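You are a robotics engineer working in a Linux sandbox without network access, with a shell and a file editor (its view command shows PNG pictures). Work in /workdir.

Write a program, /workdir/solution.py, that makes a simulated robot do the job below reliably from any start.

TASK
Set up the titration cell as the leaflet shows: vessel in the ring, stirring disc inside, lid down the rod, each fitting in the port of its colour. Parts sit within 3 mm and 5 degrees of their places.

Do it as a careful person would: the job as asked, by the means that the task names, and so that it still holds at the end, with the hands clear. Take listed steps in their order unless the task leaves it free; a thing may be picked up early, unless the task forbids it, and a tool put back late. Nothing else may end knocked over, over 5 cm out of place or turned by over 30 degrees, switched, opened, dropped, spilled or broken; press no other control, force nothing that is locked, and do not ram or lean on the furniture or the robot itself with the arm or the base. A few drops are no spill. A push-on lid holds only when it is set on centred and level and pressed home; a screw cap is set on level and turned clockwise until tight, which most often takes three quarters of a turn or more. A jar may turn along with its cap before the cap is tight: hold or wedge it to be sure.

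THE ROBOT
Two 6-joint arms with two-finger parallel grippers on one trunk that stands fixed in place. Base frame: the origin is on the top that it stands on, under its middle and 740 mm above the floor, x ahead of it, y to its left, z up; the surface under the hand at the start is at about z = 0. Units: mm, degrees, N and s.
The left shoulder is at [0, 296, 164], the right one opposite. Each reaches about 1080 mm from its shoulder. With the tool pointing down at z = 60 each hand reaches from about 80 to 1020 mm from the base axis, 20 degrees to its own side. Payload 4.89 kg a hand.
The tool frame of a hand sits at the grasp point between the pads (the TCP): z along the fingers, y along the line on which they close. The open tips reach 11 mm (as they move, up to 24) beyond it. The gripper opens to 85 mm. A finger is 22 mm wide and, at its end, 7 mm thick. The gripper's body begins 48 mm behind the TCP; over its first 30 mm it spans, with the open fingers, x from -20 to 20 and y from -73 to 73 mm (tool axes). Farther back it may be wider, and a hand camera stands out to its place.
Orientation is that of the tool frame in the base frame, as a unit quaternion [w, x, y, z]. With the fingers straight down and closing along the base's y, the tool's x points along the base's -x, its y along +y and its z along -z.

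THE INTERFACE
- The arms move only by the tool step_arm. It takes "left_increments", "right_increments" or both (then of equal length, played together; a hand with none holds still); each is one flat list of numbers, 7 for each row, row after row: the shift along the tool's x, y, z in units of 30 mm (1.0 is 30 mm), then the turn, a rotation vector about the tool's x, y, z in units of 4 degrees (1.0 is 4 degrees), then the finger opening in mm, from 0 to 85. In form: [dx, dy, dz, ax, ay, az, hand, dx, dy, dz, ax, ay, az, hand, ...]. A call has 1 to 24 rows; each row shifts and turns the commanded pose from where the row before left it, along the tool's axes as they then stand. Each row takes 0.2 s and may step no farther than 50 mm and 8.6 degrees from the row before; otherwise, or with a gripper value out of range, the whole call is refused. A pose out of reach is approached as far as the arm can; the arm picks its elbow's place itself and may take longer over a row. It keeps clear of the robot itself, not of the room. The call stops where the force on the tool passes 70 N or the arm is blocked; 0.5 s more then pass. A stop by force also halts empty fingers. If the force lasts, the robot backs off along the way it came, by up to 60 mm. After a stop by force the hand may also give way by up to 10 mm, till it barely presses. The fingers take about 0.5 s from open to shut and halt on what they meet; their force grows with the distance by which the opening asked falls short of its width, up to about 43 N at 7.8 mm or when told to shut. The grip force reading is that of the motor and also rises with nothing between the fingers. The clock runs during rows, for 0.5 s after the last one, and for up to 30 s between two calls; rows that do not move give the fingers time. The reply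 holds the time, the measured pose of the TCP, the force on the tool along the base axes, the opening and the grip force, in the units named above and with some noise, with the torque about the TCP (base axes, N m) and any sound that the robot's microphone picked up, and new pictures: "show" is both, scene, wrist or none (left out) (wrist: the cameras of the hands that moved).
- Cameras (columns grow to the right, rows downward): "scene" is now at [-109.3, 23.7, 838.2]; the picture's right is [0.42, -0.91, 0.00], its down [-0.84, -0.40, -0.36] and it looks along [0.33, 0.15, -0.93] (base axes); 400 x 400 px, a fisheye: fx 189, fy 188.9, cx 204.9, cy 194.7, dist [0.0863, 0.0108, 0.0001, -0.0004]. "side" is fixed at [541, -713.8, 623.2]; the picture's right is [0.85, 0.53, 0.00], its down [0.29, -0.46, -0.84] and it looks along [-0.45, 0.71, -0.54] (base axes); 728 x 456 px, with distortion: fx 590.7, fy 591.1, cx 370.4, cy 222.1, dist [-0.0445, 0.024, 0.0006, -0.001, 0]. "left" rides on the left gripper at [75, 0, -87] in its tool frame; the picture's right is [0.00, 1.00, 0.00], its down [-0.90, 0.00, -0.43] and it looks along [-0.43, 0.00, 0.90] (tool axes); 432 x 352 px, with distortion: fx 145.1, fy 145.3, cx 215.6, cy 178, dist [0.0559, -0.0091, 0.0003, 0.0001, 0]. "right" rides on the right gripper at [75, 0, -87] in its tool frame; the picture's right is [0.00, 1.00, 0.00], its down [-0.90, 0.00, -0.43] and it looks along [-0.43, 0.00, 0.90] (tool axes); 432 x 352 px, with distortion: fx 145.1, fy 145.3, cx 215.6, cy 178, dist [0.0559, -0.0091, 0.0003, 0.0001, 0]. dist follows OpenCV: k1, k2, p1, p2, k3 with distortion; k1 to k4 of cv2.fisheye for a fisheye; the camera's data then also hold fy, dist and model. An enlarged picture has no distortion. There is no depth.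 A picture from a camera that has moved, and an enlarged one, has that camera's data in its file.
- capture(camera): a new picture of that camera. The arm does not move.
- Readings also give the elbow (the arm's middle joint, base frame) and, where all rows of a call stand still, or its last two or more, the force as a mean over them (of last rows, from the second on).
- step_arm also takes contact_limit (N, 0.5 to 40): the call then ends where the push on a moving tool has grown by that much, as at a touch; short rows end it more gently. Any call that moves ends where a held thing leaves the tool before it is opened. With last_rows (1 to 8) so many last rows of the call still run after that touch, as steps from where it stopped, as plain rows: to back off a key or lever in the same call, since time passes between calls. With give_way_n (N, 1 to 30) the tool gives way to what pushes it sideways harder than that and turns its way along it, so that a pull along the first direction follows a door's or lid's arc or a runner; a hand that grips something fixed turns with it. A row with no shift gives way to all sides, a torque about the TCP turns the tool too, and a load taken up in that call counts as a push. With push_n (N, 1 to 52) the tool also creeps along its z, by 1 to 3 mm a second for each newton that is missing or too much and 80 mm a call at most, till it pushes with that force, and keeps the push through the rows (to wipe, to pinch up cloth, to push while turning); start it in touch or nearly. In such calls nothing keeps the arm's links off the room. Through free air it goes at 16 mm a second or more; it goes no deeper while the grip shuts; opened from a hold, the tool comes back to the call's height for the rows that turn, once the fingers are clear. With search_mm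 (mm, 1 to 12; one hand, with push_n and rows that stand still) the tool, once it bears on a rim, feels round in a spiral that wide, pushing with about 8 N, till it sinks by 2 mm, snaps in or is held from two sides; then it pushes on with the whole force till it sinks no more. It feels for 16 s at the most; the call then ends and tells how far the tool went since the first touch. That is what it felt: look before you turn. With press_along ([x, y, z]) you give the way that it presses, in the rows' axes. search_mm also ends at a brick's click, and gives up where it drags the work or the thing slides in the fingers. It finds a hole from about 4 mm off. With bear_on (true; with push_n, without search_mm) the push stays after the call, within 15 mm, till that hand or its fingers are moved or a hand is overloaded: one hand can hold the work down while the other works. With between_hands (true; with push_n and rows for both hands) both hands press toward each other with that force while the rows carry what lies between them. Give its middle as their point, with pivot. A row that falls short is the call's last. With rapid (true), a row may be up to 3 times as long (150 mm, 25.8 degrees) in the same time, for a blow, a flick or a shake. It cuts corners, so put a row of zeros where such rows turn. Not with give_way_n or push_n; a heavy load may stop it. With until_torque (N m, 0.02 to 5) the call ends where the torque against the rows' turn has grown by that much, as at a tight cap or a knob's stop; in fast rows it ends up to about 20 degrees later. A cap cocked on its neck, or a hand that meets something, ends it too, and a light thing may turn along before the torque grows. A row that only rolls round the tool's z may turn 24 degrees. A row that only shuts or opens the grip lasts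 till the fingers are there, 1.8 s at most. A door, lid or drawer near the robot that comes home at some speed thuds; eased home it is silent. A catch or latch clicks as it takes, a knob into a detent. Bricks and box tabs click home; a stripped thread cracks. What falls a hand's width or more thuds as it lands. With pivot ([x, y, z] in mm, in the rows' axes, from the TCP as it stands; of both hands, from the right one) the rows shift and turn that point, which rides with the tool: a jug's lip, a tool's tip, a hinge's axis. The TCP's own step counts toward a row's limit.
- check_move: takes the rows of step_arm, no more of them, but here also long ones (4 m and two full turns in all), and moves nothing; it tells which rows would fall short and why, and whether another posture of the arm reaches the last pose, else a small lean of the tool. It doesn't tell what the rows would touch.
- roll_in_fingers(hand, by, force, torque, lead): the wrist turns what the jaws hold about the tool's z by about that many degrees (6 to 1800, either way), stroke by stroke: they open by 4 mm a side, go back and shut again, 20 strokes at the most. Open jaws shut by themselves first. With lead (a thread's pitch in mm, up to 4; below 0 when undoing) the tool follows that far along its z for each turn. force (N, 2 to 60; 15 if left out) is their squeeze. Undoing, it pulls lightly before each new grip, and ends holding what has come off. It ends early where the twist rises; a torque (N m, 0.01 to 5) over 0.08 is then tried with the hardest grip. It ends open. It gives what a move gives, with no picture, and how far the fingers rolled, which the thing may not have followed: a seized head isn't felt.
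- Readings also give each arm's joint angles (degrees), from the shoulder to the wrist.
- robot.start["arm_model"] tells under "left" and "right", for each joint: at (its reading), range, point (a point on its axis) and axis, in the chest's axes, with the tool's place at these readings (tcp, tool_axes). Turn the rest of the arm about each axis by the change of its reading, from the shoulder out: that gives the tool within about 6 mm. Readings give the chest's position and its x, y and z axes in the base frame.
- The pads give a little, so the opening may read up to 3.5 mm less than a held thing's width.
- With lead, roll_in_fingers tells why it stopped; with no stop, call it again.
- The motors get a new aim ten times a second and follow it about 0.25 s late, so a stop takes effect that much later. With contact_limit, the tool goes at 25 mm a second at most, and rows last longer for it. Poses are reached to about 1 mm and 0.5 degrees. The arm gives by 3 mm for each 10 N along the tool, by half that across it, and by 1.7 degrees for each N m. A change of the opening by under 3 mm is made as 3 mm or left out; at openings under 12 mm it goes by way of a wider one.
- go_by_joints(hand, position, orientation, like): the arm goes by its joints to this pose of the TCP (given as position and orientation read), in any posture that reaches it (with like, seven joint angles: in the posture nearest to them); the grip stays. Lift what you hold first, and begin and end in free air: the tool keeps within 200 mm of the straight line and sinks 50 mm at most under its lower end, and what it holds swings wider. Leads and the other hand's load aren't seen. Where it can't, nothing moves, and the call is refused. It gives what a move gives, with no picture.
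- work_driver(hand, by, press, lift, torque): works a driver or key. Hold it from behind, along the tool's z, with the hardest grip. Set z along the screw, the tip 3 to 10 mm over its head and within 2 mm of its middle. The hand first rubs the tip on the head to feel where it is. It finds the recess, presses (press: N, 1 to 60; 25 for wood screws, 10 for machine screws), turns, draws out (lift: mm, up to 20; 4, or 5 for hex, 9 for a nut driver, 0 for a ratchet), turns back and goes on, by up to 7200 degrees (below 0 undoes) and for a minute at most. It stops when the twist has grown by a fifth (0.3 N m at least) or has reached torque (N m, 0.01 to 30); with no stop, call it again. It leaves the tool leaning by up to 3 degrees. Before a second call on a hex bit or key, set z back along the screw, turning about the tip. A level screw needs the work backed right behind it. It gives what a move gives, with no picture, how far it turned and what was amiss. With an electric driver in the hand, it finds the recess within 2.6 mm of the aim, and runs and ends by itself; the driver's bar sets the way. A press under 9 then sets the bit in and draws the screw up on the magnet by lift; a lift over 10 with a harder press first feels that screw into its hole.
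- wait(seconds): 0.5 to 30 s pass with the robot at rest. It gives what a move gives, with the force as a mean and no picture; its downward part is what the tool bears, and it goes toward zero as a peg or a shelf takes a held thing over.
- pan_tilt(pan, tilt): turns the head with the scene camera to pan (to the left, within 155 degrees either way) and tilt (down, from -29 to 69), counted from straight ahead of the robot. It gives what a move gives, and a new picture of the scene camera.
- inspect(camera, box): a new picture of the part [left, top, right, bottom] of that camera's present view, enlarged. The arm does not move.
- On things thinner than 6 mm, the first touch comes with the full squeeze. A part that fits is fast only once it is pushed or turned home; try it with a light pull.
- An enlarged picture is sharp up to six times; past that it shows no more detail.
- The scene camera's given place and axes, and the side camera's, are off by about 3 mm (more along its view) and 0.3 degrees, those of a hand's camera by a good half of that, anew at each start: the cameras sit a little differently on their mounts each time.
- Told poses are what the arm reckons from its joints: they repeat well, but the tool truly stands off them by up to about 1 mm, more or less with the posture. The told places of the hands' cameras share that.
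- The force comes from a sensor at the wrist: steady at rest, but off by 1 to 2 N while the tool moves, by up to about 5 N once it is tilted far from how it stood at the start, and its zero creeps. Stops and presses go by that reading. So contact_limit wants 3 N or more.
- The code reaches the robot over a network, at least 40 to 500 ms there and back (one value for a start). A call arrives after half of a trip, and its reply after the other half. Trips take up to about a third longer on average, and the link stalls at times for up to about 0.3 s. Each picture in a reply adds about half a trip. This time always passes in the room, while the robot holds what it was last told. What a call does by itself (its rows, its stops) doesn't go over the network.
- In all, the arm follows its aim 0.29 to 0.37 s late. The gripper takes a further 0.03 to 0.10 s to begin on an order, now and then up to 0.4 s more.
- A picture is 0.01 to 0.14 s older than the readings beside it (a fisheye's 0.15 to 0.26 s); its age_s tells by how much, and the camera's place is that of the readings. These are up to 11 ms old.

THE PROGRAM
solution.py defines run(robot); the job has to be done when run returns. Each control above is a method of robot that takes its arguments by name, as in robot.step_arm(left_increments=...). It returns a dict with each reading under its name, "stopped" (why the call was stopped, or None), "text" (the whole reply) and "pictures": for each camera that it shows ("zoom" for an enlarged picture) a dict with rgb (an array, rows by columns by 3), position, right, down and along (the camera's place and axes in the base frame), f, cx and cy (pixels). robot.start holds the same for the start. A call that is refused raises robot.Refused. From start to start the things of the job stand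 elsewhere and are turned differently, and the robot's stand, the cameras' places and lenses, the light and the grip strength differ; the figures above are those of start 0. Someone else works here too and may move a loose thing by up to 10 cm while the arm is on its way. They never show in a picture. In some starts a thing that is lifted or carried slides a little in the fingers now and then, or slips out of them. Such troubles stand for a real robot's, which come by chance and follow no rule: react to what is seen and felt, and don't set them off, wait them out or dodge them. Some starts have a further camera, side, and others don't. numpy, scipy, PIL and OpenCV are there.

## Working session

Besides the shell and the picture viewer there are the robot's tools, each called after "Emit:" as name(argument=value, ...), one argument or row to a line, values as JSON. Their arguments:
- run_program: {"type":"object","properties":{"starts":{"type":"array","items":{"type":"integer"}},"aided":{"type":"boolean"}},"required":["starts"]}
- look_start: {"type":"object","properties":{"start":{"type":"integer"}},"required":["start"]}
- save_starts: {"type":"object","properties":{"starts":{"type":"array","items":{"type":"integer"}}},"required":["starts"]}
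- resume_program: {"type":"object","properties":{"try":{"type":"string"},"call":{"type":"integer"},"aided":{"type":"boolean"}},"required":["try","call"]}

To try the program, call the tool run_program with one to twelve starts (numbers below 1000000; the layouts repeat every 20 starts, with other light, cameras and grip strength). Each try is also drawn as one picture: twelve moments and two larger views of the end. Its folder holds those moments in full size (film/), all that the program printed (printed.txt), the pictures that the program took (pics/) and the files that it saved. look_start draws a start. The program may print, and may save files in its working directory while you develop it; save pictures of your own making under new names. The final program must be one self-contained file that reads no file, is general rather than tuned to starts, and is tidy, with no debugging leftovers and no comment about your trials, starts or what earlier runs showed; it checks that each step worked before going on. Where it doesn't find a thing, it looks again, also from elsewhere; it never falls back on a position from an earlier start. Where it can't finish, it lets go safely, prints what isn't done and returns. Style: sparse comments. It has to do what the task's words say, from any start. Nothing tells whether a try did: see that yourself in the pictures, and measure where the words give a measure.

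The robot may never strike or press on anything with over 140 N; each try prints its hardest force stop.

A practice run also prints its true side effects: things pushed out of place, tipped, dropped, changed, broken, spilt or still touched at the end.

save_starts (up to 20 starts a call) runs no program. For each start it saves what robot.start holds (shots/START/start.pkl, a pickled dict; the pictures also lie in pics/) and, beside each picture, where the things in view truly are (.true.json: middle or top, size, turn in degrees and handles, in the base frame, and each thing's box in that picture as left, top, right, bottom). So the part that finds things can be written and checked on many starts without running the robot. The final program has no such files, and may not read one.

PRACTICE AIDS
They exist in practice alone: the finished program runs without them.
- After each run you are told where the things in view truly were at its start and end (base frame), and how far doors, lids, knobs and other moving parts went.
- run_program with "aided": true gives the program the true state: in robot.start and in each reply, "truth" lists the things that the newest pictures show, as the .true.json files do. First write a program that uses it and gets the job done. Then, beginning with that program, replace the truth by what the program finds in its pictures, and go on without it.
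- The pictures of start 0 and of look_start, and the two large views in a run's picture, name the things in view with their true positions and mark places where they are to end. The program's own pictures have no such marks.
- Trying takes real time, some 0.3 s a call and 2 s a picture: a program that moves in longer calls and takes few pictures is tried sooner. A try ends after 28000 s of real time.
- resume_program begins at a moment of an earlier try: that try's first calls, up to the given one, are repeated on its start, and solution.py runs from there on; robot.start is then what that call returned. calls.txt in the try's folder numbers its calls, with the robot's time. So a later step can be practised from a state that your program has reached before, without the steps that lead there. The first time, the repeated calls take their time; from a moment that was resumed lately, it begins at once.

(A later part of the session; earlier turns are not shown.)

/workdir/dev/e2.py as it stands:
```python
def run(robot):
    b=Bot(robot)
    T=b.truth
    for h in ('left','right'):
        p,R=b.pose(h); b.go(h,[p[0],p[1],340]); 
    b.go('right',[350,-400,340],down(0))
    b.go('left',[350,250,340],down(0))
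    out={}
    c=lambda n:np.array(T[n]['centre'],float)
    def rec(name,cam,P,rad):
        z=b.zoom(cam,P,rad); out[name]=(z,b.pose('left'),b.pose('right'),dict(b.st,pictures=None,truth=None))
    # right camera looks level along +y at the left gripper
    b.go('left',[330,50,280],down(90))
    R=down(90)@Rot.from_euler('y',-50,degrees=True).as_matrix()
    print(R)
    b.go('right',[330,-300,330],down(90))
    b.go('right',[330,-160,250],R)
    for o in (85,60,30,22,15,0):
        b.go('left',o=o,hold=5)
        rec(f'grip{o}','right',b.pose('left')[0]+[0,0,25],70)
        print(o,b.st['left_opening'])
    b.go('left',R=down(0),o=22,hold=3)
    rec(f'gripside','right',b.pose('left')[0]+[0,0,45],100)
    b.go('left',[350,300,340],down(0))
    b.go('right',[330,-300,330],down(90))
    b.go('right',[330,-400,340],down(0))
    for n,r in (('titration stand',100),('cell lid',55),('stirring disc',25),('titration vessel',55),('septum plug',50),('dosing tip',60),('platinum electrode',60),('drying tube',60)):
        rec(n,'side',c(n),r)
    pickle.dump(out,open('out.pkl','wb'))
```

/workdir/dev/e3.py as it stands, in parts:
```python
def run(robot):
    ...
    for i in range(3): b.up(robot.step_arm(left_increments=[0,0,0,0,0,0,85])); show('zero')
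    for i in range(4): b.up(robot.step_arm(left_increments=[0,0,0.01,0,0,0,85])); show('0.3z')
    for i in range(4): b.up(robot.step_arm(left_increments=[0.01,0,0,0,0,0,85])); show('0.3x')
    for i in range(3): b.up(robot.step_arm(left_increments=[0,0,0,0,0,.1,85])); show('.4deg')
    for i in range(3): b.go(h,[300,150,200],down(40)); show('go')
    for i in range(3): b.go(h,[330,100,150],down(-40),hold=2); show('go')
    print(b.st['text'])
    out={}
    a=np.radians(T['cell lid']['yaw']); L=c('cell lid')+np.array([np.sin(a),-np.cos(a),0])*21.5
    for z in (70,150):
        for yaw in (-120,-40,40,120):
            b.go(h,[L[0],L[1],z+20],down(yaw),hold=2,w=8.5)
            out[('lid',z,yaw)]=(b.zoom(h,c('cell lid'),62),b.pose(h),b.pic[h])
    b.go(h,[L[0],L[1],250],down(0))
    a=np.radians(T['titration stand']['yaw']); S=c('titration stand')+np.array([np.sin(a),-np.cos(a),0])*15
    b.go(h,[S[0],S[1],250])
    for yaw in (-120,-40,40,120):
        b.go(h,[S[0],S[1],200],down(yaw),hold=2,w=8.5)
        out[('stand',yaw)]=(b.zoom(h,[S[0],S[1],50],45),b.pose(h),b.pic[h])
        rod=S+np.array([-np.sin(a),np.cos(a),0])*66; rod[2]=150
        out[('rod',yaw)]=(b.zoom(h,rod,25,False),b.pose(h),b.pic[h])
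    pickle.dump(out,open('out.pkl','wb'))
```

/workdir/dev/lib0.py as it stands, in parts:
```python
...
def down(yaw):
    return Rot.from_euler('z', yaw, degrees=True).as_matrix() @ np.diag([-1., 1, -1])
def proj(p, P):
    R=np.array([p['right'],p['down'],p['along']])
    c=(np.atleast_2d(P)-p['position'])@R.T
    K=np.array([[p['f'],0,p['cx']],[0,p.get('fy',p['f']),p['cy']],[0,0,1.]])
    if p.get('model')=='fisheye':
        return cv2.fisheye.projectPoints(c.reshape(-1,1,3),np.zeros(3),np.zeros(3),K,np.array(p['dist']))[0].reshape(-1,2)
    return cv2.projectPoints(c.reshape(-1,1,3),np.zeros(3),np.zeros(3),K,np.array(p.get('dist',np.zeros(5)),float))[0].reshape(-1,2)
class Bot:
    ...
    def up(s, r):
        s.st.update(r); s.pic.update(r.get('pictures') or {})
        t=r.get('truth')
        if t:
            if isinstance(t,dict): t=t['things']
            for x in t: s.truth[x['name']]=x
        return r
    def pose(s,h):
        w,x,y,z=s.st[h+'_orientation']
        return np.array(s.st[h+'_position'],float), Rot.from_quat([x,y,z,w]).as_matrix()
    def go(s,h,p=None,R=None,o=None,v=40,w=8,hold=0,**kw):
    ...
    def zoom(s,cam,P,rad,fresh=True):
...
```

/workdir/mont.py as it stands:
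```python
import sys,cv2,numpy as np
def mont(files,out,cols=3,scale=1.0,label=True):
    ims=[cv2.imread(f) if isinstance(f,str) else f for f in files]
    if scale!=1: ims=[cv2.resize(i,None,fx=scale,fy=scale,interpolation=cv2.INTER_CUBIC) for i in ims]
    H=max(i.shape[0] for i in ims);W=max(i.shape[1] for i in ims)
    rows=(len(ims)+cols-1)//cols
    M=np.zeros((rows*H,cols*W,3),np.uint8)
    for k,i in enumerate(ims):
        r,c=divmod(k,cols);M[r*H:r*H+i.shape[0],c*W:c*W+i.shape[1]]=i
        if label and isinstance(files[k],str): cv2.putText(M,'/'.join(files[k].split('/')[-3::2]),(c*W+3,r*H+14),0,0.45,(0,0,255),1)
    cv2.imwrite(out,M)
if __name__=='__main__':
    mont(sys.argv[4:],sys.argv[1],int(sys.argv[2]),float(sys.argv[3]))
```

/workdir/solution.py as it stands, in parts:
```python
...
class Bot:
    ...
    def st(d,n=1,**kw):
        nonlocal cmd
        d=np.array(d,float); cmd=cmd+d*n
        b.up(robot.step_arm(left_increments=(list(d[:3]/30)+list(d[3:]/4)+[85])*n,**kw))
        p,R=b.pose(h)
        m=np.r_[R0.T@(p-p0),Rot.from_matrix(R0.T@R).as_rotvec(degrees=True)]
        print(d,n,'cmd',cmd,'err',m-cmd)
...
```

```bash
cd /workdir; cat > dev/geo2.py <<'EOF'
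import sys; sys.path.insert(0,'dev'); sys.path.insert(0,'.')
from lib0 import *
from mont import mont
from scipy.optimize import least_squares
from scipy.ndimage import map_coordinates
o=pickle.load(open('runs/006_start6/out.pkl','rb'))
def cam(p,fix):
    A=np.array([p['right'],p['down'],p['along']]); u,_,vt=np.linalg.svd(A); A=u@vt
    return p['position']+fix[:3]@A, Rot.from_rotvec(fix[3:6],degrees=True).as_matrix()@A
def pr(p,P,fix):
    C,A=cam(p,fix); c=(P-C)@A.T
    return c[:,:2]/c[:,2:]*p['f']+[p['cx'],p['cy']]
def circ(c,r,n=48):
    a=np.arange(n)*2*np.pi/n
    d=np.stack([np.cos(a),np.sin(a),0*a],1)
    return np.array(c)+r*d,d
def edges(p,uv,nrm,reach):
    t=np.arange(-reach,reach+.01,.25)
    S=uv[:,None]+t[None,:,None]*nrm[:,None]
    img=cv2.GaussianBlur(p['rgb'].astype(np.float32),(0,0),.7)
    prof=np.stack([map_coordinates(img[...,k],[S[...,1],S[...,0]],order=3,mode='nearest') for k in range(3)],-1)
    g=np.linalg.norm(np.gradient(prof,axis=1),axis=-1)*4
    i=g.argmax(1); ok=(i>0)&(i<len(t)-1)&(g.max(1)>4)
    H,W=img.shape[:2]
    ok&=(uv[:,0]>3)&(uv[:,0]<W-4)&(uv[:,1]>3)&(uv[:,1]<H-4)
    i=np.clip(i,1,len(t)-2);k=np.arange(len(i))
    a,b,c=g[k,i-1],g[k,i],g[k,i+1]
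    d=t[i]+.25*.5*(a-c)/np.minimum(a-2*b+c,-1e-6)
    return uv+d[:,None]*nrm,ok
def fit(views,model,x0,prior,reaches=(14,8,4,2.5,2),draw=None):
    names=list(x0); x=np.array([x0[k] for k in names],float); xs=x.copy()
    fixof=lambda q:np.array([q[k] for k in ('cx','cy','cz','rx','ry','rz')])
    for reach in reaches:
        q=dict(zip(names,x)); obs=[]
        for tag,p in views:
            P,D=model(q,tag); uv=pr(p,P,fixof(q)); T=np.cross([0,0,1],D); t=pr(p,P+.01*T,fixof(q))-uv; t/=np.linalg.norm(t,axis=1)[:,None]
            n=np.stack([t[:,1],-t[:,0]],1)
            e,ok=edges(p,uv,n,reach); obs.append((e,n,ok))
        def res(x):
            q=dict(zip(names,x))
            r=[((pr(p,model(q,tag)[0],fixof(q))-e)*n).sum(1)[ok] for (tag,p),(e,n,ok) in zip(views,obs)]
            return np.concatenate(r+[[ (q[k]-x0[k])/s for k,s in prior.items()]])
        s=least_squares(res,x,loss='cauchy',f_scale=max(.3,reach/6)); x=s.x
    q=dict(zip(names,x))
    print({k:round(float(v),2) for k,v in q.items()}); 
    print('med res',[round(float(np.median(np.abs(((pr(p,model(q,tag)[0],fixof(q))-e)*n).sum(1)[ok]))),2) for (tag,p),(e,n,ok) in zip(views,obs)])
    if draw:
        ims=[]
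        for tag,p in views:
            im=cv2.resize(p['rgb'][...,::-1],None,fx=1,fy=1).copy()
            for u in pr(p,model(q,tag)[0],fixof(q)): cv2.circle(im,(int(round(u[0])),int(round(u[1]))),0,(255,0,255),-1)
            ims.append(im)
        mont(ims,draw,4)
    return q
def lidm(q,tag):
    a=np.radians(q['yaw']); R=Rot.from_euler('z',a).as_matrix(); c=np.array([q['x'],q['y'],q['z']])
    L=[]
    for sx,sy in ((1,1),(1,-1),(-1,1),(-1,-1)):
        for r in (q['ro'],q['ri']): L.append(circ(c+R@[sx*q['s'],sy*q['s'],0],r,24))
    L.append(circ(c+R@[0,q['d'],q['h']],q['rh'],24))
    return np.vstack([l[0] for l in L]),np.vstack([l[1] for l in L])
if __name__=='__main__':
    V=[(k,o[k][0]) for k in o if k[0]=='lid']
    a=np.radians(31)
    x0=dict(x=239+21.5*np.sin(a),y=158-21.5*np.cos(a),z=26,yaw=31,s=12.4,ro=10.7,ri=6.4,d=66,h=9,rh=5.5,cx=0,cy=0,cz=0,rx=0,ry=0,rz=0)
    pri=dict(cx=20,cy=20,cz=20,rx=2,ry=2,rz=2)
    q=fit(V,lidm,x0,dict(pri,s=.01,ro=.01,ri=.01,d=.01,h=.01,rh=.01,z=.01),reaches=(8,8,8,5,4))
    q=fit(V,lidm,q,dict(pri),reaches=(4,3,2,2),draw='v/a.png')
    pickle.dump(q,open('dev/q.pkl','wb'))
    mont([o[k][0]['rgb'][...,::-1] for k in o if k[0]!='lid'],'v/b.png',4)
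EOF
python3 dev/geo2.py
```

```text
{'x': 249.43, 'y': 138.43, 'z': 26.0, 'yaw': 30.89, 's': 12.5, 'ro': 10.87, 'ri': 6.4, 'd': 66.0, 'h': 7.74, 'rh': 5.4, 'cx': 0.74, 'cy': -1.03, 'cz': 2.55, 'rx': 0.15, 'ry': 0.02, 'rz': 0.22}
med res [0.25, 0.36, 0.16, 0.12, 0.36, 0.28, 0.09, 0.07]
{'x': 249.45, 'y': 138.44, 'z': 36.46, 'yaw': 30.62, 's': 12.5, 'ro': 10.86, 'ri': 6.4, 'd': 65.97, 'h': 7.73, 'rh': 5.39, 'cx': 1.19, 'cy': 3.53, 'cz': -6.82, 'rx': 0.14, 'ry': 0.16, 'rz': -0.01}
med res [0.26, 0.32, 0.13, 0.14, 0.21, 0.43, 0.08, 0.07]
```

View /workdir/v/a.png

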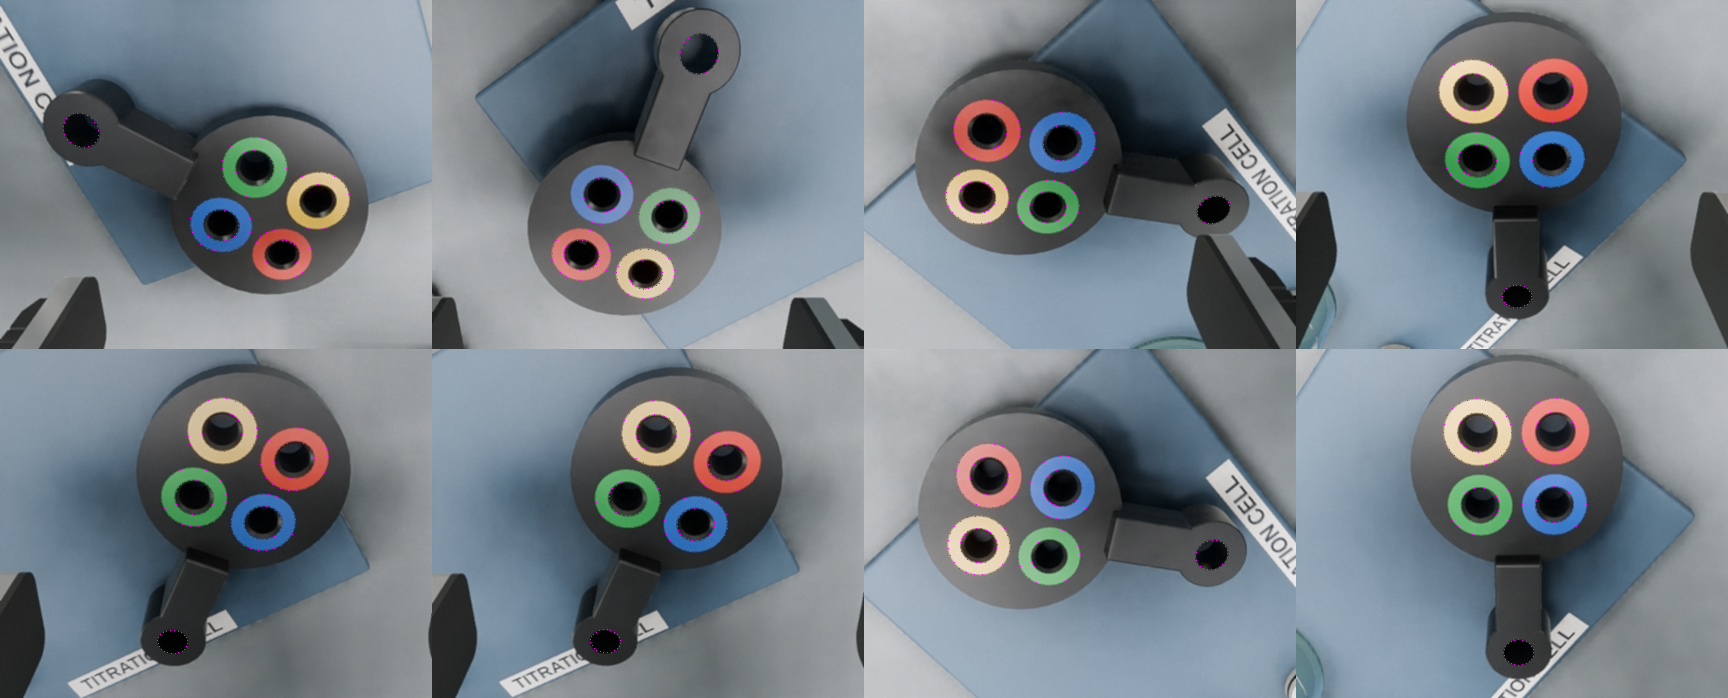

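View /workdir/v/b.png

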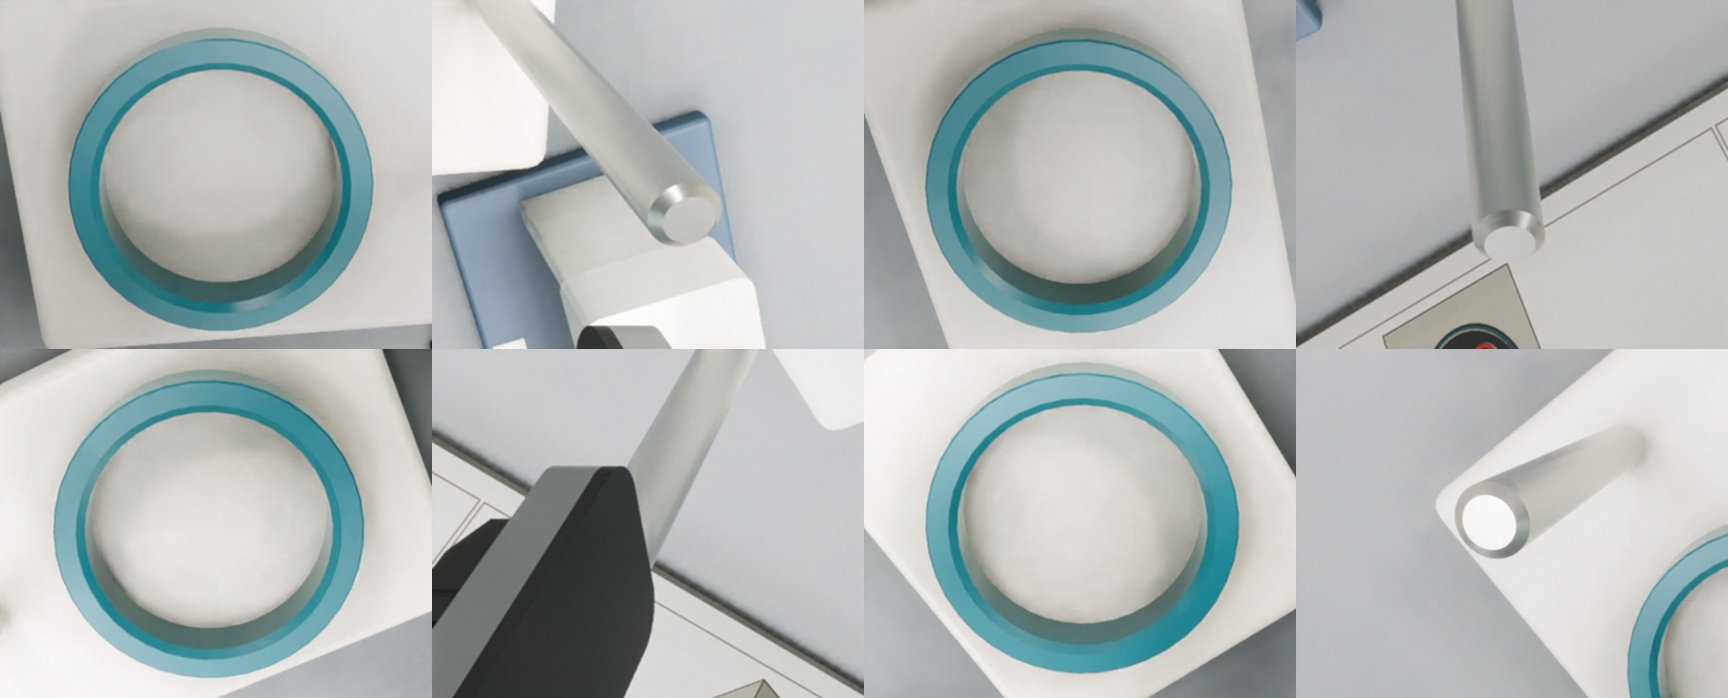

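```bash
cd /workdir; cat > dev/geo3.py <<'EOF'
import sys; sys.path.insert(0,'dev'); sys.path.insert(0,'.')
from geo2 import *
V=[(k,o[k][0]) for k in o if k[0]=='lid']
q=pickle.load(open('dev/q.pkl','rb')); q.update(z=27.25,cx=.7,cy=-.5,cz=1.4)
pri=dict(cx=3,cy=3,cz=3,rx=.3,ry=.3,rz=.3)
q=fit(V,lidm,q,dict(pri,z=.001),reaches=(8,4,3,2,2))
cal={k:q[k] for k in pri}; hard={k:.001 for k in pri}
def ringm(q,tag):
    c=np.array([q['x'],q['y'],q['z']])
    L=[circ(c,q['ro']),circ(c,q['ri'])]
    return np.vstack([l[0] for l in L]),np.vstack([l[1] for l in L])
a=np.radians(-115)
S=np.array([260+15*np.sin(a),-21-15*np.cos(a)])
V=[(k,o[k][0]) for k in o if k[0]=='stand']
q=fit(V,ringm,dict(cal,x=S[0],y=S[1],z=55,ro=38.6,ri=33),hard,reaches=(8,6,4,3,2,2),draw='v/a.png')
V2=[(k,o[k][0]) for k in o if k[0]=='rod' and k[1]!=40]
q2=fit(V2,ringm,dict(cal,x=q['x']-66*np.sin(a),y=q['y']+66*np.cos(a),z=160,ro=3.4,ri=3.4),hard,reaches=(8,6,4,3,2,2),draw='v/b.png')
print(np.hypot(q['x']-q2['x'],q['y']-q2['y']),S)
mont(['v/a.png','v/b.png'],'v/a.png',1,label=False)
# side views: vertical plane through an axis
o5=pickle.load(open('runs/005_start4/out.pkl','rb'))
def side(p,c,zs,rs,half=45,z0=0,z1=100,s=7):
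    d=np.array(c[:2])-p['position'][:2]; d/=np.linalg.norm(d); u=np.array([d[1],-d[0]])
    U,Z=np.meshgrid((np.arange(-half*s,half*s)+.5)/s,z1-(np.arange(0,(z1-z0)*s)+.5)/s)
    P=np.stack([c[0]+U*u[0],c[1]+U*u[1],Z],-1).reshape(-1,3)
    uv=proj(p,P).astype(np.float32).reshape(*U.shape,2)
    im=cv2.remap(p['rgb'],uv[...,0],uv[...,1],cv2.INTER_CUBIC)[...,::-1].copy()
    for z in range(z0,z1,10):
        y=int((z1-z)*s); cv2.line(im,(0,y),(im.shape[1],y),(0,0,255)); cv2.putText(im,str(z),(0,y),0,.5,(0,0,255))
    for k in range(-half//10*10,half,10):
        x=int((k+half)*s); cv2.line(im,(x,0),(x,12),(0,0,255))
    return im
a=np.radians(-57)
mont([side(o5['cell lid'][0],(342+21.5*np.sin(a),246-21.5*np.cos(a)),0,0,z0=-10,z1=60),side(o5['cell lid'][0],(342-44.5*np.sin(a),246+44.5*np.cos(a)),0,0,z0=-10,z1=60),side(o5['titration stand'][0],(293+15*np.sin(np.radians(111)),-14-15*np.cos(np.radians(111))),0,0,z0=10,z1=80)],'v/b.png',3)
mont([side(o5[n][0],c,0,0,half=20,z0=60,z1=160,s=9) for n,c in (('septum plug',(334,-266)),('dosing tip',(367,-189)),('platinum electrode',(317,-304)),('drying tube',(351,-227)))],'v/c.png',4)
EOF
python3 dev/geo3.py
```

```text
{'x': 249.44, 'y': 138.43, 'z': 27.25, 'yaw': 30.65, 's': 12.49, 'ro': 10.85, 'ri': 6.4, 'd': 65.93, 'h': 7.72, 'rh': 5.38, 'cx': 1.06, 'cy': -0.47, 'cz': 1.62, 'rx': 0.14, 'ry': 0.13, 'rz': 0.01}
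med res [0.24, 0.41, 0.13, 0.11, 0.34, 0.3, 0.09, 0.07]
{'cx': 1.06, 'cy': -0.47, 'cz': 1.62, 'rx': 0.14, 'ry': 0.1, 'rz': 0.01, 'x': 247.14, 'y': -16.06, 'z': 61.38, 'ro': 37.91, 'ri': 30.56}
med res [0.28, 0.31, 0.44, 0.32]
{'cx': 1.06, 'cy': -0.47, 'cz': 1.62, 'rx': 0.14, 'ry': 0.15, 'rz': 0.01, 'x': 306.76, 'y': -44.45, 'z': 159.87, 'ro': 3.53, 'ri': 3.53}
med res [0.23, 0.22, 0.07]
66.03862174695175 [246.41 -14.66]
```

View /workdir/v/b.png

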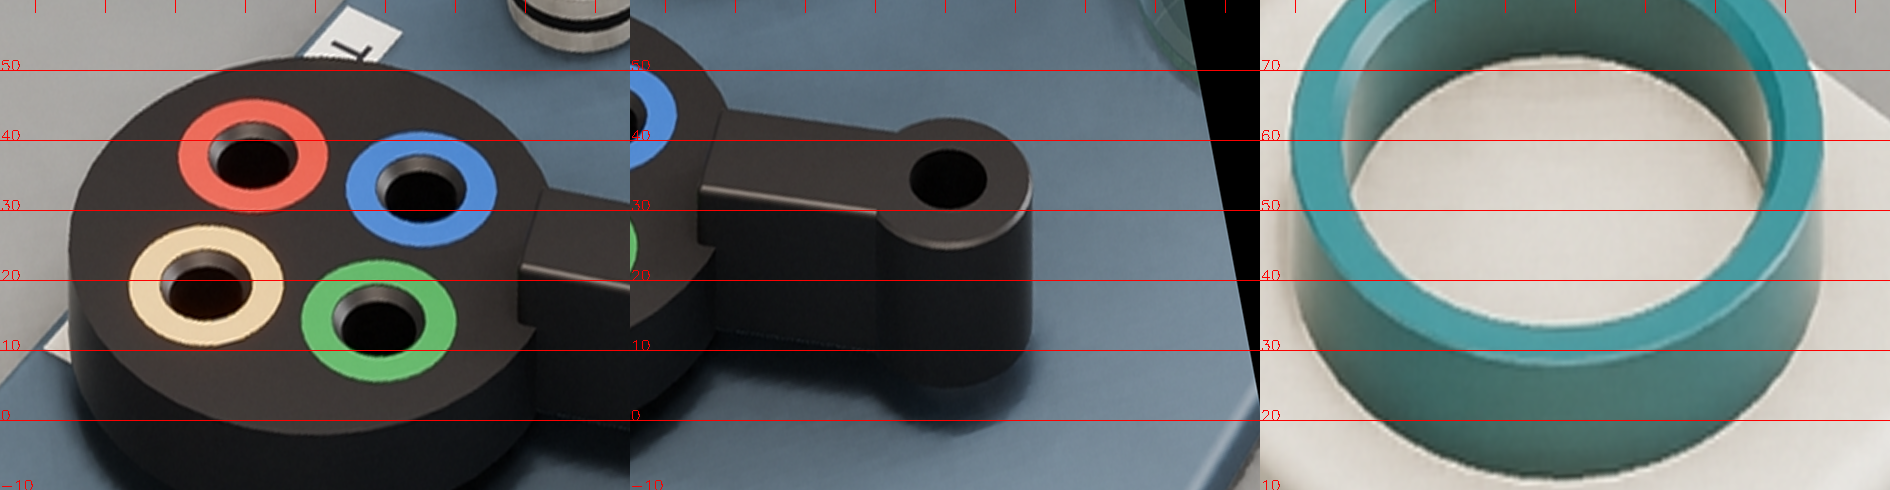

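View /workdir/v/c.png

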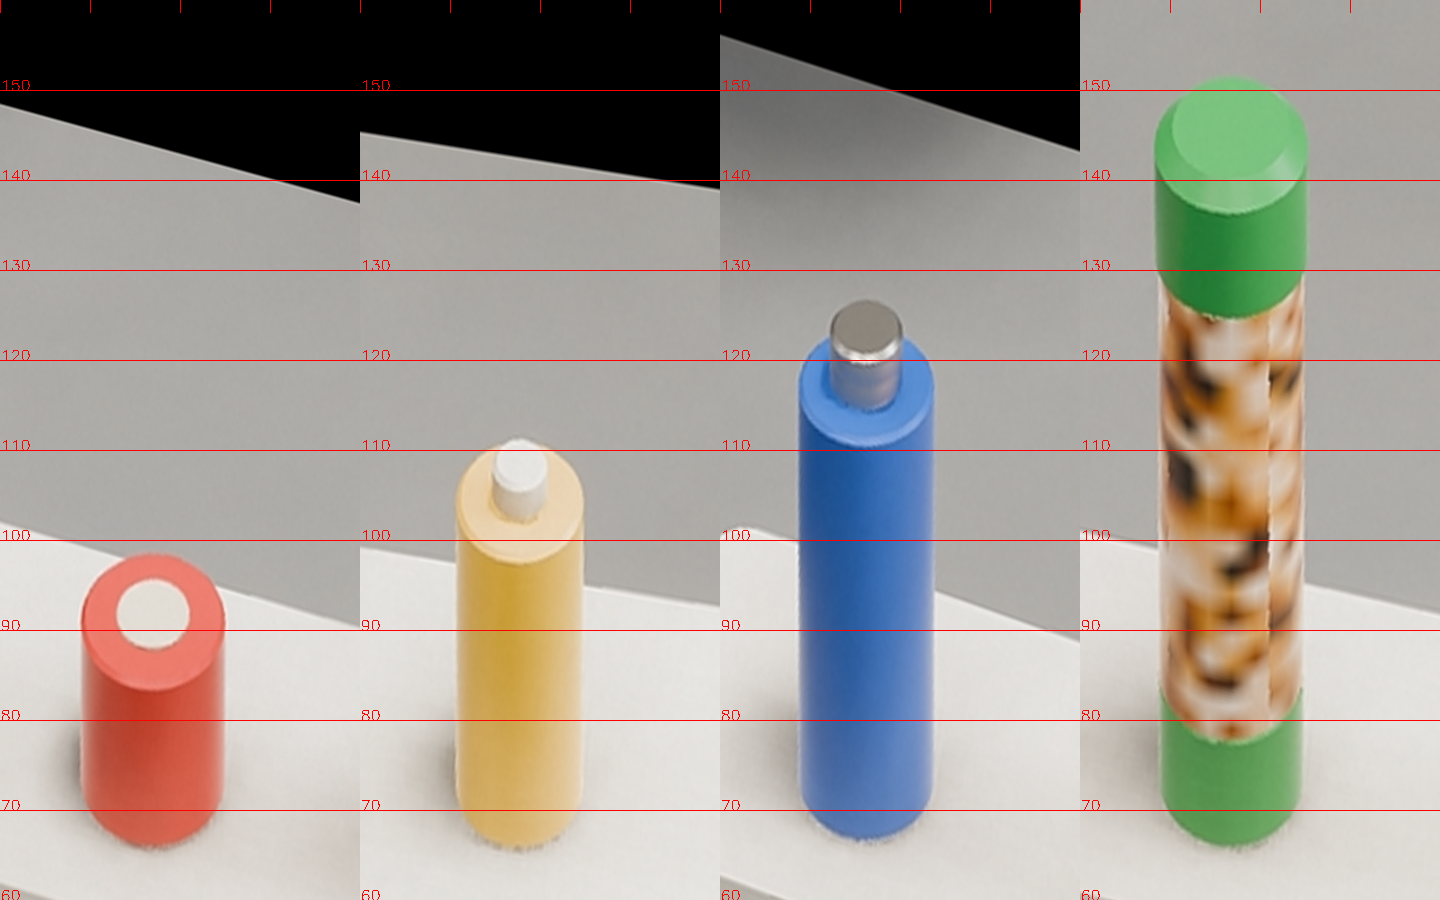

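```bash
cd /workdir; cat > dev/e5.py <<'EOF'
def run(robot):
    b=Bot(robot)
    T=b.truth
    out={}
    for h in ('left','right'):
        p,R=b.pose(h); b.go(h,[p[0],p[1],340]); 
    b.go('right',[350,-400,340],down(0))
    b.go('left',[350,250,340],down(0))
    b.up(robot.pan_tilt(pan=0,tilt=62))
    c=lambda n:np.array(T[n]['centre'],float)
    def show(h,t): print(t,b.st['time'],b.st[h+'_position'],b.st[h+'_wrist_force'],b.st[h+'_ft_torque'],b.st[h+'_opening'],b.st[h+'_gripper_force'],[l for l in b.st['text'].splitlines() if 'sound' in l or 'stop' in l])
    def tr(n):
        b.up(robot.capture(camera='side'));b.up(robot.capture(camera='scene')); print('   ',{k:v for k,v in T[n].items() if k in('name','centre','yaw','tilt')})
    def rec(name,h,P,rad):
        z=b.zoom(h,P,rad); out[name]=(z,b.pose(h),b.pic[h])
    def turn(h,yaw):
        R=b.pose(h)[1]; y0=np.degrees(np.arctan2(-R[1,0],-R[0,0]))
        if abs(yaw-y0)>170: b.go(h,R=down((yaw+y0)/2))
        b.go(h,R=down(yaw))
    wrap=lambda a:(a+180)%360-180
    def fine(h,p,**k):
        b.go(h,p,**k); 
        if np.linalg.norm(b.pose(h)[0]-p)>.6: b.go(h,p)
    sy=T['titration stand']['yaw']; a=np.radians(sy); u=np.array([-np.sin(a),np.cos(a),0])
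    S=c('titration stand')-15*u; S[2]=0
    Z=lambda z:np.array([0,0,z])
    # camera away from rod: tool x = -u
    yw=wrap(sy+90)
    print('yaw',yw)
    h='left'
    V=c('titration vessel');V[2]=0
    b.go(h,V+Z(200),down(0)); fine(h,V+Z(74),v=20); show(h,'at vessel'); b.go(h,o=40,hold=4); show(h,'grip')
    b.go(h,V+Z(230),v=20); show(h,'lift'); rec('vessel',h,V+Z(205),55)
    b.go(h,S+Z(230),down(yw)); fine(h,S+Z(135),v=20); show(h,'over'); tr('titration vessel'); rec('vessel2',h,S+Z(90),70)
    b.go(h,S+Z(105),v=3,contact_limit=6); show(h,'down'); tr('titration vessel')
    b.go(h,o=85,hold=3); b.go(h,S+Z(220)); tr('titration vessel'); rec('vessel3',h,S+Z(90),60)
    D=c('stirring disc');D[2]=0
    b.go(h,D+Z(220),down(0),o=40); fine(h,D+Z(35.5),v=20); b.go(h,o=5,hold=4); show(h,'grip')
    b.go(h,D+Z(230),v=20); show(h,'lift'); rec('disc',h,D+Z(205),30)
    b.go(h,S+Z(230),down(yw)); fine(h,S+Z(160),v=20); show(h,'over')
    b.go(h,S+Z(105),v=3,contact_limit=4); show(h,'down'); tr('stirring disc'); rec('disc2',h,S+Z(90),60); rec('disc2s','side',S+Z(100),70)
    b.go(h,b.pose(h)[0]+Z(3))
    b.go(h,o=26,hold=5); show(h,'open'); tr('stirring disc'); b.go(h,S+Z(220),v=20); rec('disc3',h,S+Z(70),60); tr('stirring disc'); tr('titration vessel')
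    ly=T['cell lid']['yaw']; a=np.radians(ly); ul=np.array([-np.sin(a),np.cos(a),0])
    L=c('cell lid')-21.5*ul; L[2]=0
    b.go(h,L+Z(220),o=85); turn(h,wrap(ly+90)); fine(h,L+Z(28),v=20); b.go(h,o=50,hold=4); show(h,'grip')
    b.go(h,L+Z(230),v=20); show(h,'lift'); rec('lid',h,L+Z(230)+20*ul,60); tr('cell lid')
    turn(h,yw); b.go(h,S+Z(230)); fine(h,S+Z(185),v=20); show(h,'over'); rec('lid2s','side',S+Z(150),80)
    for z in (170,160,150,143,134):
        r=b.go(h,S+Z(z),v=2,contact_limit=6); show(h,'down')
        if r['stopped']: break
    tr('cell lid')
    if b.pose(h)[0][2]>141:
        r=b.up(robot.step_arm(left_increments=[0,0,0,0,0,0,50]*3,push_n=10,search_mm=4)); print(r['text']); 
        b.go(h,b.pose(h)[0]*[1,1,0]+Z(134),v=2,contact_limit=8); show(h,'down')
    b.go(h,o=85,hold=3); b.go(h,S+Z(240),v=20); tr('cell lid'); rec('lid3s','side',S+Z(120),80)
    b.go(h,[300,300,300])
    h='right'
    w=np.array([u[1],-u[0],0])
    for n,top,gz,tip,sx,syy in (('septum plug',92,77,14,-1,-1),('dosing tip',106,84,58,1,-1),('platinum electrode',124,97,61,-1,1),('drying tube',146,120,16,1,1)):
        F=c(n);F[2]=0
        ry=T[n]['yaw']
        b.go(h,F+Z(260),o=35); turn(h,wrap(ry+180)); fine(h,F+Z(gz+24),v=20); rec(n+'0',h,F+Z(gz),45); b.go(h,o=0,hold=4); show(h,'grip '+n)
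        b.go(h,F+Z(gz+24+tip+10),v=5); show(h,'lift'); b.go(h,F+Z(300),v=20);  rec(n,h,F+Z(300-24-25),50); rec(n+'s','side',F+Z(300-24-25),70)
        P=S+12.5*(sx*w+syy*u)
        zs=137+gz+24-74
        b.go(h,P+Z(300)); turn(h,wrap(sy+180)); fine(h,P+Z(zs+tip+5),v=20); show(h,'over'); rec(n+'2',h,P+Z(150),40)
        r=b.go(h,P+Z(zs-4),v=2,contact_limit=8); show(h,'down'); print('   to seat',b.pose(h)[0][2]-zs)
        if b.pose(h)[0][2]>zs+2:
            r=b.up(robot.step_arm(right_increments=[0,0,0,0,0,0,0]*3,push_n=15,search_mm=4)); print(r['text'][:300]); show(h,'search'); print('   to seat',b.pose(h)[0][2]-zs)
        b.go(h,o=26,hold=3); b.go(h,P+Z(300),v=20); tr(n)
    rec('end','side',S+Z(120),100)
    pickle.dump(out,open('out.pkl','wb'))
EOF
cat dev/lib0.py dev/e5.py > solution.py
```

```text
(no output)
```

Emit:
run_program(
  starts=[6],
  aided=true,
)

```text
start 6: the program crashed; ended at 55 s after 44 calls; force stops 0; side effects: tc vessel is still touched; picture: runs/008_start6/film.png
truly, at the start (base frame, mm): titration stand middle [260.0, -21.0, 80.0], turned -115.0 degrees; titration vessel middle [297.0, 274.0, 48.0], turned -97.0 degrees; stirring disc middle [231.0, 282.0, 13.0], turned -97.0 degrees; cell lid middle [239.0, 158.0, 22.0], turned 31.0 degrees; septum plug middle [297.0, -234.0, 76.0], turned -99.0 degrees; dosing tip middle [311.0, -151.0, 61.0], turned -99.0 degrees; platinum electrode middle [290.0, -275.0, 69.0], turned -99.0 degrees; drying tube middle [304.0, -192.0, 102.0], turned -99.0 degrees; titration cell leaflet middle [539.0, -60.0, 133.0], turned -89.0 degrees; lens wipe box middle [590.0, -510.0, 35.0], turned -97.0 degrees; fitting holder middle [296.0, -212.0, 37.0], turned -99.0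 degrees; cell parts holder middle [262.0, 218.0, 4.0], turned -97.0 degrees
truly, at the end (base frame, mm): titration stand middle [260.0, -21.0, 80.0], turned -115.0 degrees; titration vessel middle [247.0, -15.0, 86.0], turned -123.0 degrees; stirring disc middle [231.0, 282.0, 13.0], turned -97.0 degrees; cell lid middle [239.0, 158.0, 22.0], turned 31.0 degrees; septum plug middle [297.0, -234.0, 76.0], turned -99.0 degrees; dosing tip middle [311.0, -151.0, 61.0], turned -99.0 degrees; platinum electrode middle [290.0, -275.0, 69.0], turned -99.0 degrees; drying tube middle [304.0, -192.0, 102.0], turned -99.0 degrees; fitting holder middle [296.0, -212.0, 37.0], turned -99.0 degrees; cell parts holder middle [262.0, 218.0, 4.0], turned -97.0 degrees; titration cell leaflet middle [539.0, -60.0, 133.0], turned -89.0 degrees; lens wipe box middle [590.0, -510.0, 35.0], turned -97.0 degrees
 [0.1, 0.0, 0.2] [-0.04, -0.05, 0.02] 59.6 26.7 []
lift 18.3 [297.1, 273.9, 229.9] [-0.4, -0.4, -1.8] [0.04, -0.08, -0.01] 59.6 26.4 []
over 23.2 [246.9, -14.6, 135.2] [0.1, 0.2, -1.2] [-0.03, 0.0, 0.0] 59.6 26.8 []
    {'name': 'titration vessel', 'centre': [246.0, -14.0, 109.0], 'yaw': -123.0, 'tilt': 0}
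stopped stopped in row 11 (left hand): the force on the tool changed by as much as was asked; the commanded pose now lies on the row's line, as far along as the tool got
down 27.3 [247.6, -15.2, 112.2] [-0.2, -0.2, 0.3] [-0.03, -0.07, -0.01] 59.2 26.2 ["stopped in row 11 (left hand): the force on the tool changed by as much as was asked; the commanded pose now lies on the row's line, as far along as the tool got"]
    {'name': 'titration vessel', 'centre': [247.0, -15.0, 86.0], 'yaw': -123.0, 'tilt': 0}
    {'name': 'titration vessel', 'centre': [247.0, -15.0, 86.0], 'yaw': -123.0, 'tilt': 0}
grip 40.3 [230.7, 282.7, 102.1] [-0.1, -0.1, -0.3] [0.02, -0.03, 0.01] 5.5 0.1 []
lift 42.5 [230.3, 282.1, 230.0] [-0.1, -0.1, -0.6] [0.03, -0.01, -0.01] 5.5 0.1 []
over 48.5 [246.5, -14.9, 159.4] [-0.4, 0.3, -0.5] [-0.05, -0.05, 0.01] 5.5 0.1 []
stopped stopped in row 19 (left hand): the force on the tool changed by as much as was asked; the commanded pose now lies on the row's line, as far along as the tool got
down 53.2 [247.0, -14.5, 107.5] [0.2, 0.4, 0.1] [-0.06, 0.01, 0.03] 5.5 0.0 ["stopped in row 19 (left hand): the force on the tool changed by as much as was asked; the commanded pose now lies on the row's line, as far along as the tool got"]
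    {'name': 'stirring disc', 'centre': [231.0, 282.0, 13.0], 'yaw': -97.0, 'tilt': 0}
Traceback (most recent call last):
  File "solution.py", line 94, in run
    b.go(h,S+Z(105),v=3,contact_limit=4); show(h,'down'); tr('stirring disc'); rec('disc2',h,S+Z(90),60); rec('disc2s','side',S+Z(100),70)
                                                                                                          ~~~^^^^^^^^^^^^^^^^^^^^^^^^^^^^^
  File "solution.py", line 68, in rec
    z=b.zoom(h,P,rad); out[name]=(z,b.pose(h),b.pic[h])
                                    ~~~~~~^^^
  File "solution.py", line 25, in pose
    w,x,y,z=s.st[h+'_orientation']
            ~~~~^^^^^^^^^^^^^^^^^^
KeyError: 'side_orientation'
```

```bash
cd /workdir; cat runs/008_start6/printed.txt
```

```text
yaw -25.0
at vessel 13.8 [297.5, 274.3, 73.9] [-0.1, 0.1, -0.1] [-0.03, -0.01, 0.01] 85.1 0.1 []
grip 15.8 [297.5, 274.3, 74.0] [0.1, 0.0, 0.2] [-0.04, -0.05, 0.02] 59.6 26.7 []
lift 18.3 [297.1, 273.9, 229.9] [-0.4, -0.4, -1.8] [0.04, -0.08, -0.01] 59.6 26.4 []
over 23.2 [246.9, -14.6, 135.2] [0.1, 0.2, -1.2] [-0.03, 0.0, 0.0] 59.6 26.8 []
    {'name': 'titration vessel', 'centre': [246.0, -14.0, 109.0], 'yaw': -123.0, 'tilt': 0}
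stopped stopped in row 11 (left hand): the force on the tool changed by as much as was asked; the commanded pose now lies on the row's line, as far along as the tool got
down 27.3 [247.6, -15.2, 112.2] [-0.2, -0.2, 0.3] [-0.03, -0.07, -0.01] 59.2 26.2 ["stopped in row 11 (left hand): the force on the tool changed by as much as was asked; the commanded pose now lies on the row's line, as far along as the tool got"]
    {'name': 'titration vessel', 'centre': [247.0, -15.0, 86.0], 'yaw': -123.0, 'tilt': 0}
    {'name': 'titration vessel', 'centre': [247.0, -15.0, 86.0], 'yaw': -123.0, 'tilt': 0}
grip 40.3 [230.7, 282.7, 102.1] [-0.1, -0.1, -0.3] [0.02, -0.03, 0.01] 5.5 0.1 []
lift 42.5 [230.3, 282.1, 230.0] [-0.1, -0.1, -0.6] [0.03, -0.01, -0.01] 5.5 0.1 []
over 48.5 [246.5, -14.9, 159.4] [-0.4, 0.3, -0.5] [-0.05, -0.05, 0.01] 5.5 0.1 []
stopped stopped in row 19 (left hand): the force on the tool changed by as much as was asked; the commanded pose now lies on the row's line, as far along as the tool got
down 53.2 [247.0, -14.5, 107.5] [0.2, 0.4, 0.1] [-0.06, 0.01, 0.03] 5.5 0.0 ["stopped in row 19 (left hand): the force on the tool changed by as much as was asked; the commanded pose now lies on the row's line, as far along as the tool got"]
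    {'name': 'stirring disc', 'centre': [231.0, 282.0, 13.0], 'yaw': -97.0, 'tilt': 0}
Traceback (most recent call last):
  File "solution.py", line 94, in run
    b.go(h,S+Z(105),v=3,contact_limit=4); show(h,'down'); tr('stirring disc'); rec('disc2',h,S+Z(90),60); rec('disc2s','side',S+Z(100),70)
                                                                                                          ~~~^^^^^^^^^^^^^^^^^^^^^^^^^^^^^
  File "solution.py", line 68, in rec
    z=b.zoom(h,P,rad); out[name]=(z,b.pose(h),b.pic[h])
                                    ~~~~~~^^^
  File "solution.py", line 25, in pose
    w,x,y,z=s.st[h+'_orientation']
            ~~~~^^^^^^^^^^^^^^^^^^
KeyError: 'side_orientation'
```

```bash
cd /workdir; cat > dev/e6.py <<'EOF'
def run(robot):
    b=Bot(robot)
    for h in ('left','right'):
        p,R=b.pose(h); b.go(h,[p[0],p[1],340]); 
    b.go('right',[350,-400,340],down(0))
    b.go('left',[350,250,340],down(0))
    h='left'
    def chk(h,poses):
        p0,R0=b.pose(h); rows=[]
        for p,R in poses:
            rows+=list(R0.T@(np.array(p)-p0)/30)+list(Rot.from_matrix(R0.T@R).as_rotvec(degrees=True)/4)+[40]
            p0,R0=np.array(p),R
        r=robot.check_move(**{h+'_increments':[float(x) for x in rows]})
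        return r
    r=chk(h,[([231,282,200],down(0)),([231,282,35],down(0))]); print(r)
    for yaw in (-150,-90,-45,45,90,135):
        print(yaw,chk(h,[([231,282,200],down(yaw)),([231,282,35],down(yaw))])['text'])
    for P in ([188,327],[234,328],[195,288],[277,427],[188,151],[224,282]):
      for yaw in (0,-90,90):
        print(P,yaw,chk(h,[(P+[200],down(yaw)),(P+[30],down(yaw))])['text'])
    h='right'
    for P in ([205,-353],[213,-304],[303,-462]):
      for yaw in (0,-90,90):
        print(P,yaw,chk(h,[(P+[300],down(yaw)),(P+[100],down(yaw))])['text'])
    h='left'
    b.go(h,[231,282,200]); r=b.go(h,[231,282,35],v=20); print(r['text']); robot.capture(camera='side')
EOF
cat dev/lib0.py dev/e6.py > solution.py
```

```text
(no output)
```

Emit:
run_program(
  starts=[6],
  aided=true,
)

```text
start 6: the program ran to its end; ended at 18 s after 41 calls; force stops 0; side effects: none; picture: runs/009_start6/film.png
truly, at the start (base frame, mm): titration stand middle [260.0, -21.0, 80.0], turned -115.0 degrees; titration vessel middle [297.0, 274.0, 48.0], turned -97.0 degrees; stirring disc middle [231.0, 282.0, 13.0], turned -97.0 degrees; cell lid middle [239.0, 158.0, 22.0], turned 31.0 degrees; septum plug middle [297.0, -234.0, 76.0], turned -99.0 degrees; dosing tip middle [311.0, -151.0, 61.0], turned -99.0 degrees; platinum electrode middle [290.0, -275.0, 69.0], turned -99.0 degrees; drying tube middle [304.0, -192.0, 102.0], turned -99.0 degrees; titration cell leaflet middle [539.0, -60.0, 133.0], turned -89.0 degrees; lens wipe box middle [590.0, -510.0, 35.0], turned -97.0 degrees; fitting holder middle [296.0, -212.0, 37.0], turned -99.0 degrees; cell parts holder middle [262.0, 218.0, 4.0], turned -97.0 degrees
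truly, at the end (base frame, mm): titration stand middle [260.0, -21.0, 80.0], turned -115.0 degrees; titration vessel middle [297.0, 274.0, 48.0], turned -97.0 degrees; stirring disc middle [231.0, 282.0, 13.0], turned -97.0 degrees; cell lid middle [239.0, 158.0, 22.0], turned 31.0 degrees; septum plug middle [297.0, -234.0, 76.0], turned -99.0 degrees; dosing tip middle [311.0, -151.0, 61.0], turned -99.0 degrees; platinum electrode middle [290.0, -275.0, 69.0], turned -99.0 degrees; drying tube middle [304.0, -192.0, 102.0], turned -99.0 degrees; cell parts holder middle [262.0, 218.0, 4.0], turned -97.0 degrees; fitting holder middle [296.0, -212.0, 37.0], turned -99.0 degrees; lens wipe box middle [590.0, -510.0, 35.0], turned -97.0 degrees; label tape roll middle [590.0, 490.0, 10.0], turned -90.0 degrees
y 136.0 mm and 0.0 degrees; no clear posture reaches the last pose from here; it does with the tool turned by [-30.0, 0.0, 0.0] degrees about the base axes)
[205, -353] -90 right hand would fall short: row 2 (row 2: the arm would meet the robot's body; short by 146.0 mm and 0.0 degrees; no clear posture reaches the last pose from here; it does with the tool turned by [-30.0, 0.0, 0.0] degrees about the base axes)
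[205, -353] 90 right hand would fall short: row 2 (row 2: the arm would meet the robot's body; short by 146.0 mm and 0.0 degrees; no clear posture reaches the last pose from here; it does with the tool turned by [-30.0, 0.0, 0.0] degrees about the base axes)
[213, -304] 0 right hand would fall short: row 2 (row 2: the arm would meet the robot's body; short by 49.0 mm and 0.0 degrees; no clear posture reaches the last pose from here; it does with the tool turned by [-15.0, 0.0, 0.0] degrees about the base axes)
[213, -304] -90 right hand would fall short: row 2 (row 2: the arm would meet the robot's body; short by 102.0 mm and 0.0 degrees; no clear posture reaches the last pose from here; it does with the tool turned by [-11.0, -11.0, 0.0] degrees about the base axes)
[213, -304] 90 right hand would fall short: row 2 (row 2: the arm would meet the robot's body; short by 102.0 mm and 0.0 degrees; no clear posture reaches the last pose from here; it does with the tool turned by [-11.0, -11.0, 0.0] degrees about the base axes)
[303, -462] 0 every row is in reach
[303, -462] -90 every row is in reach
[303, -462] 90 every row is in reach
time: 17.8
left_position: [230.3, 282.6, 101.9]
left_orientation: [0.0, 0.001, 1.0, 0.0]
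left_wrist_force: [-0.2, 0.0, -0.3]
left_ft_torque: [0.0, -0.04, 0.01]
left_opening: 85.1
left_gripper_force: 0.0
left_joint angles: [1.1, -44.9, 0.0, 152.9, 108.0, 90.0, 1.0]
left_elbow: [-240.0, 419.0, 464.9]
left hand out of reach, approached as far as the arm can: row 6 (row 6: the arm would meet the robot's body; short by 12.0 mm and 0.0 degrees)
right_position: [350.6, -399.7, 340.1]
right_orientation: [0.0, 0.0, 1.0, -0.001]
right_wrist_force: [0.2, 0.0, 0.5]
right_ft_torque: [0.01, 0.03, 0.01]
right_opening: 85.1
right_gripper_force: 0.0
right_joint angles: [-23.4, -32.6, 0.0, 113.8, 81.2, 90.0, -23.4]
right_elbow: [-147.0, -323.1, 522.1]
left joints allow a turn about the tool's z of: [0.0, 0.0]
chest position: [-0.1, -0.0, 164.1]
chest axes: [[1.0, 0.0, 0.0], [0.0, 1.0, 0.0], [0.0, 0.0, 1.0]]
head pan, tilt: [-30.5, 68.8]
```

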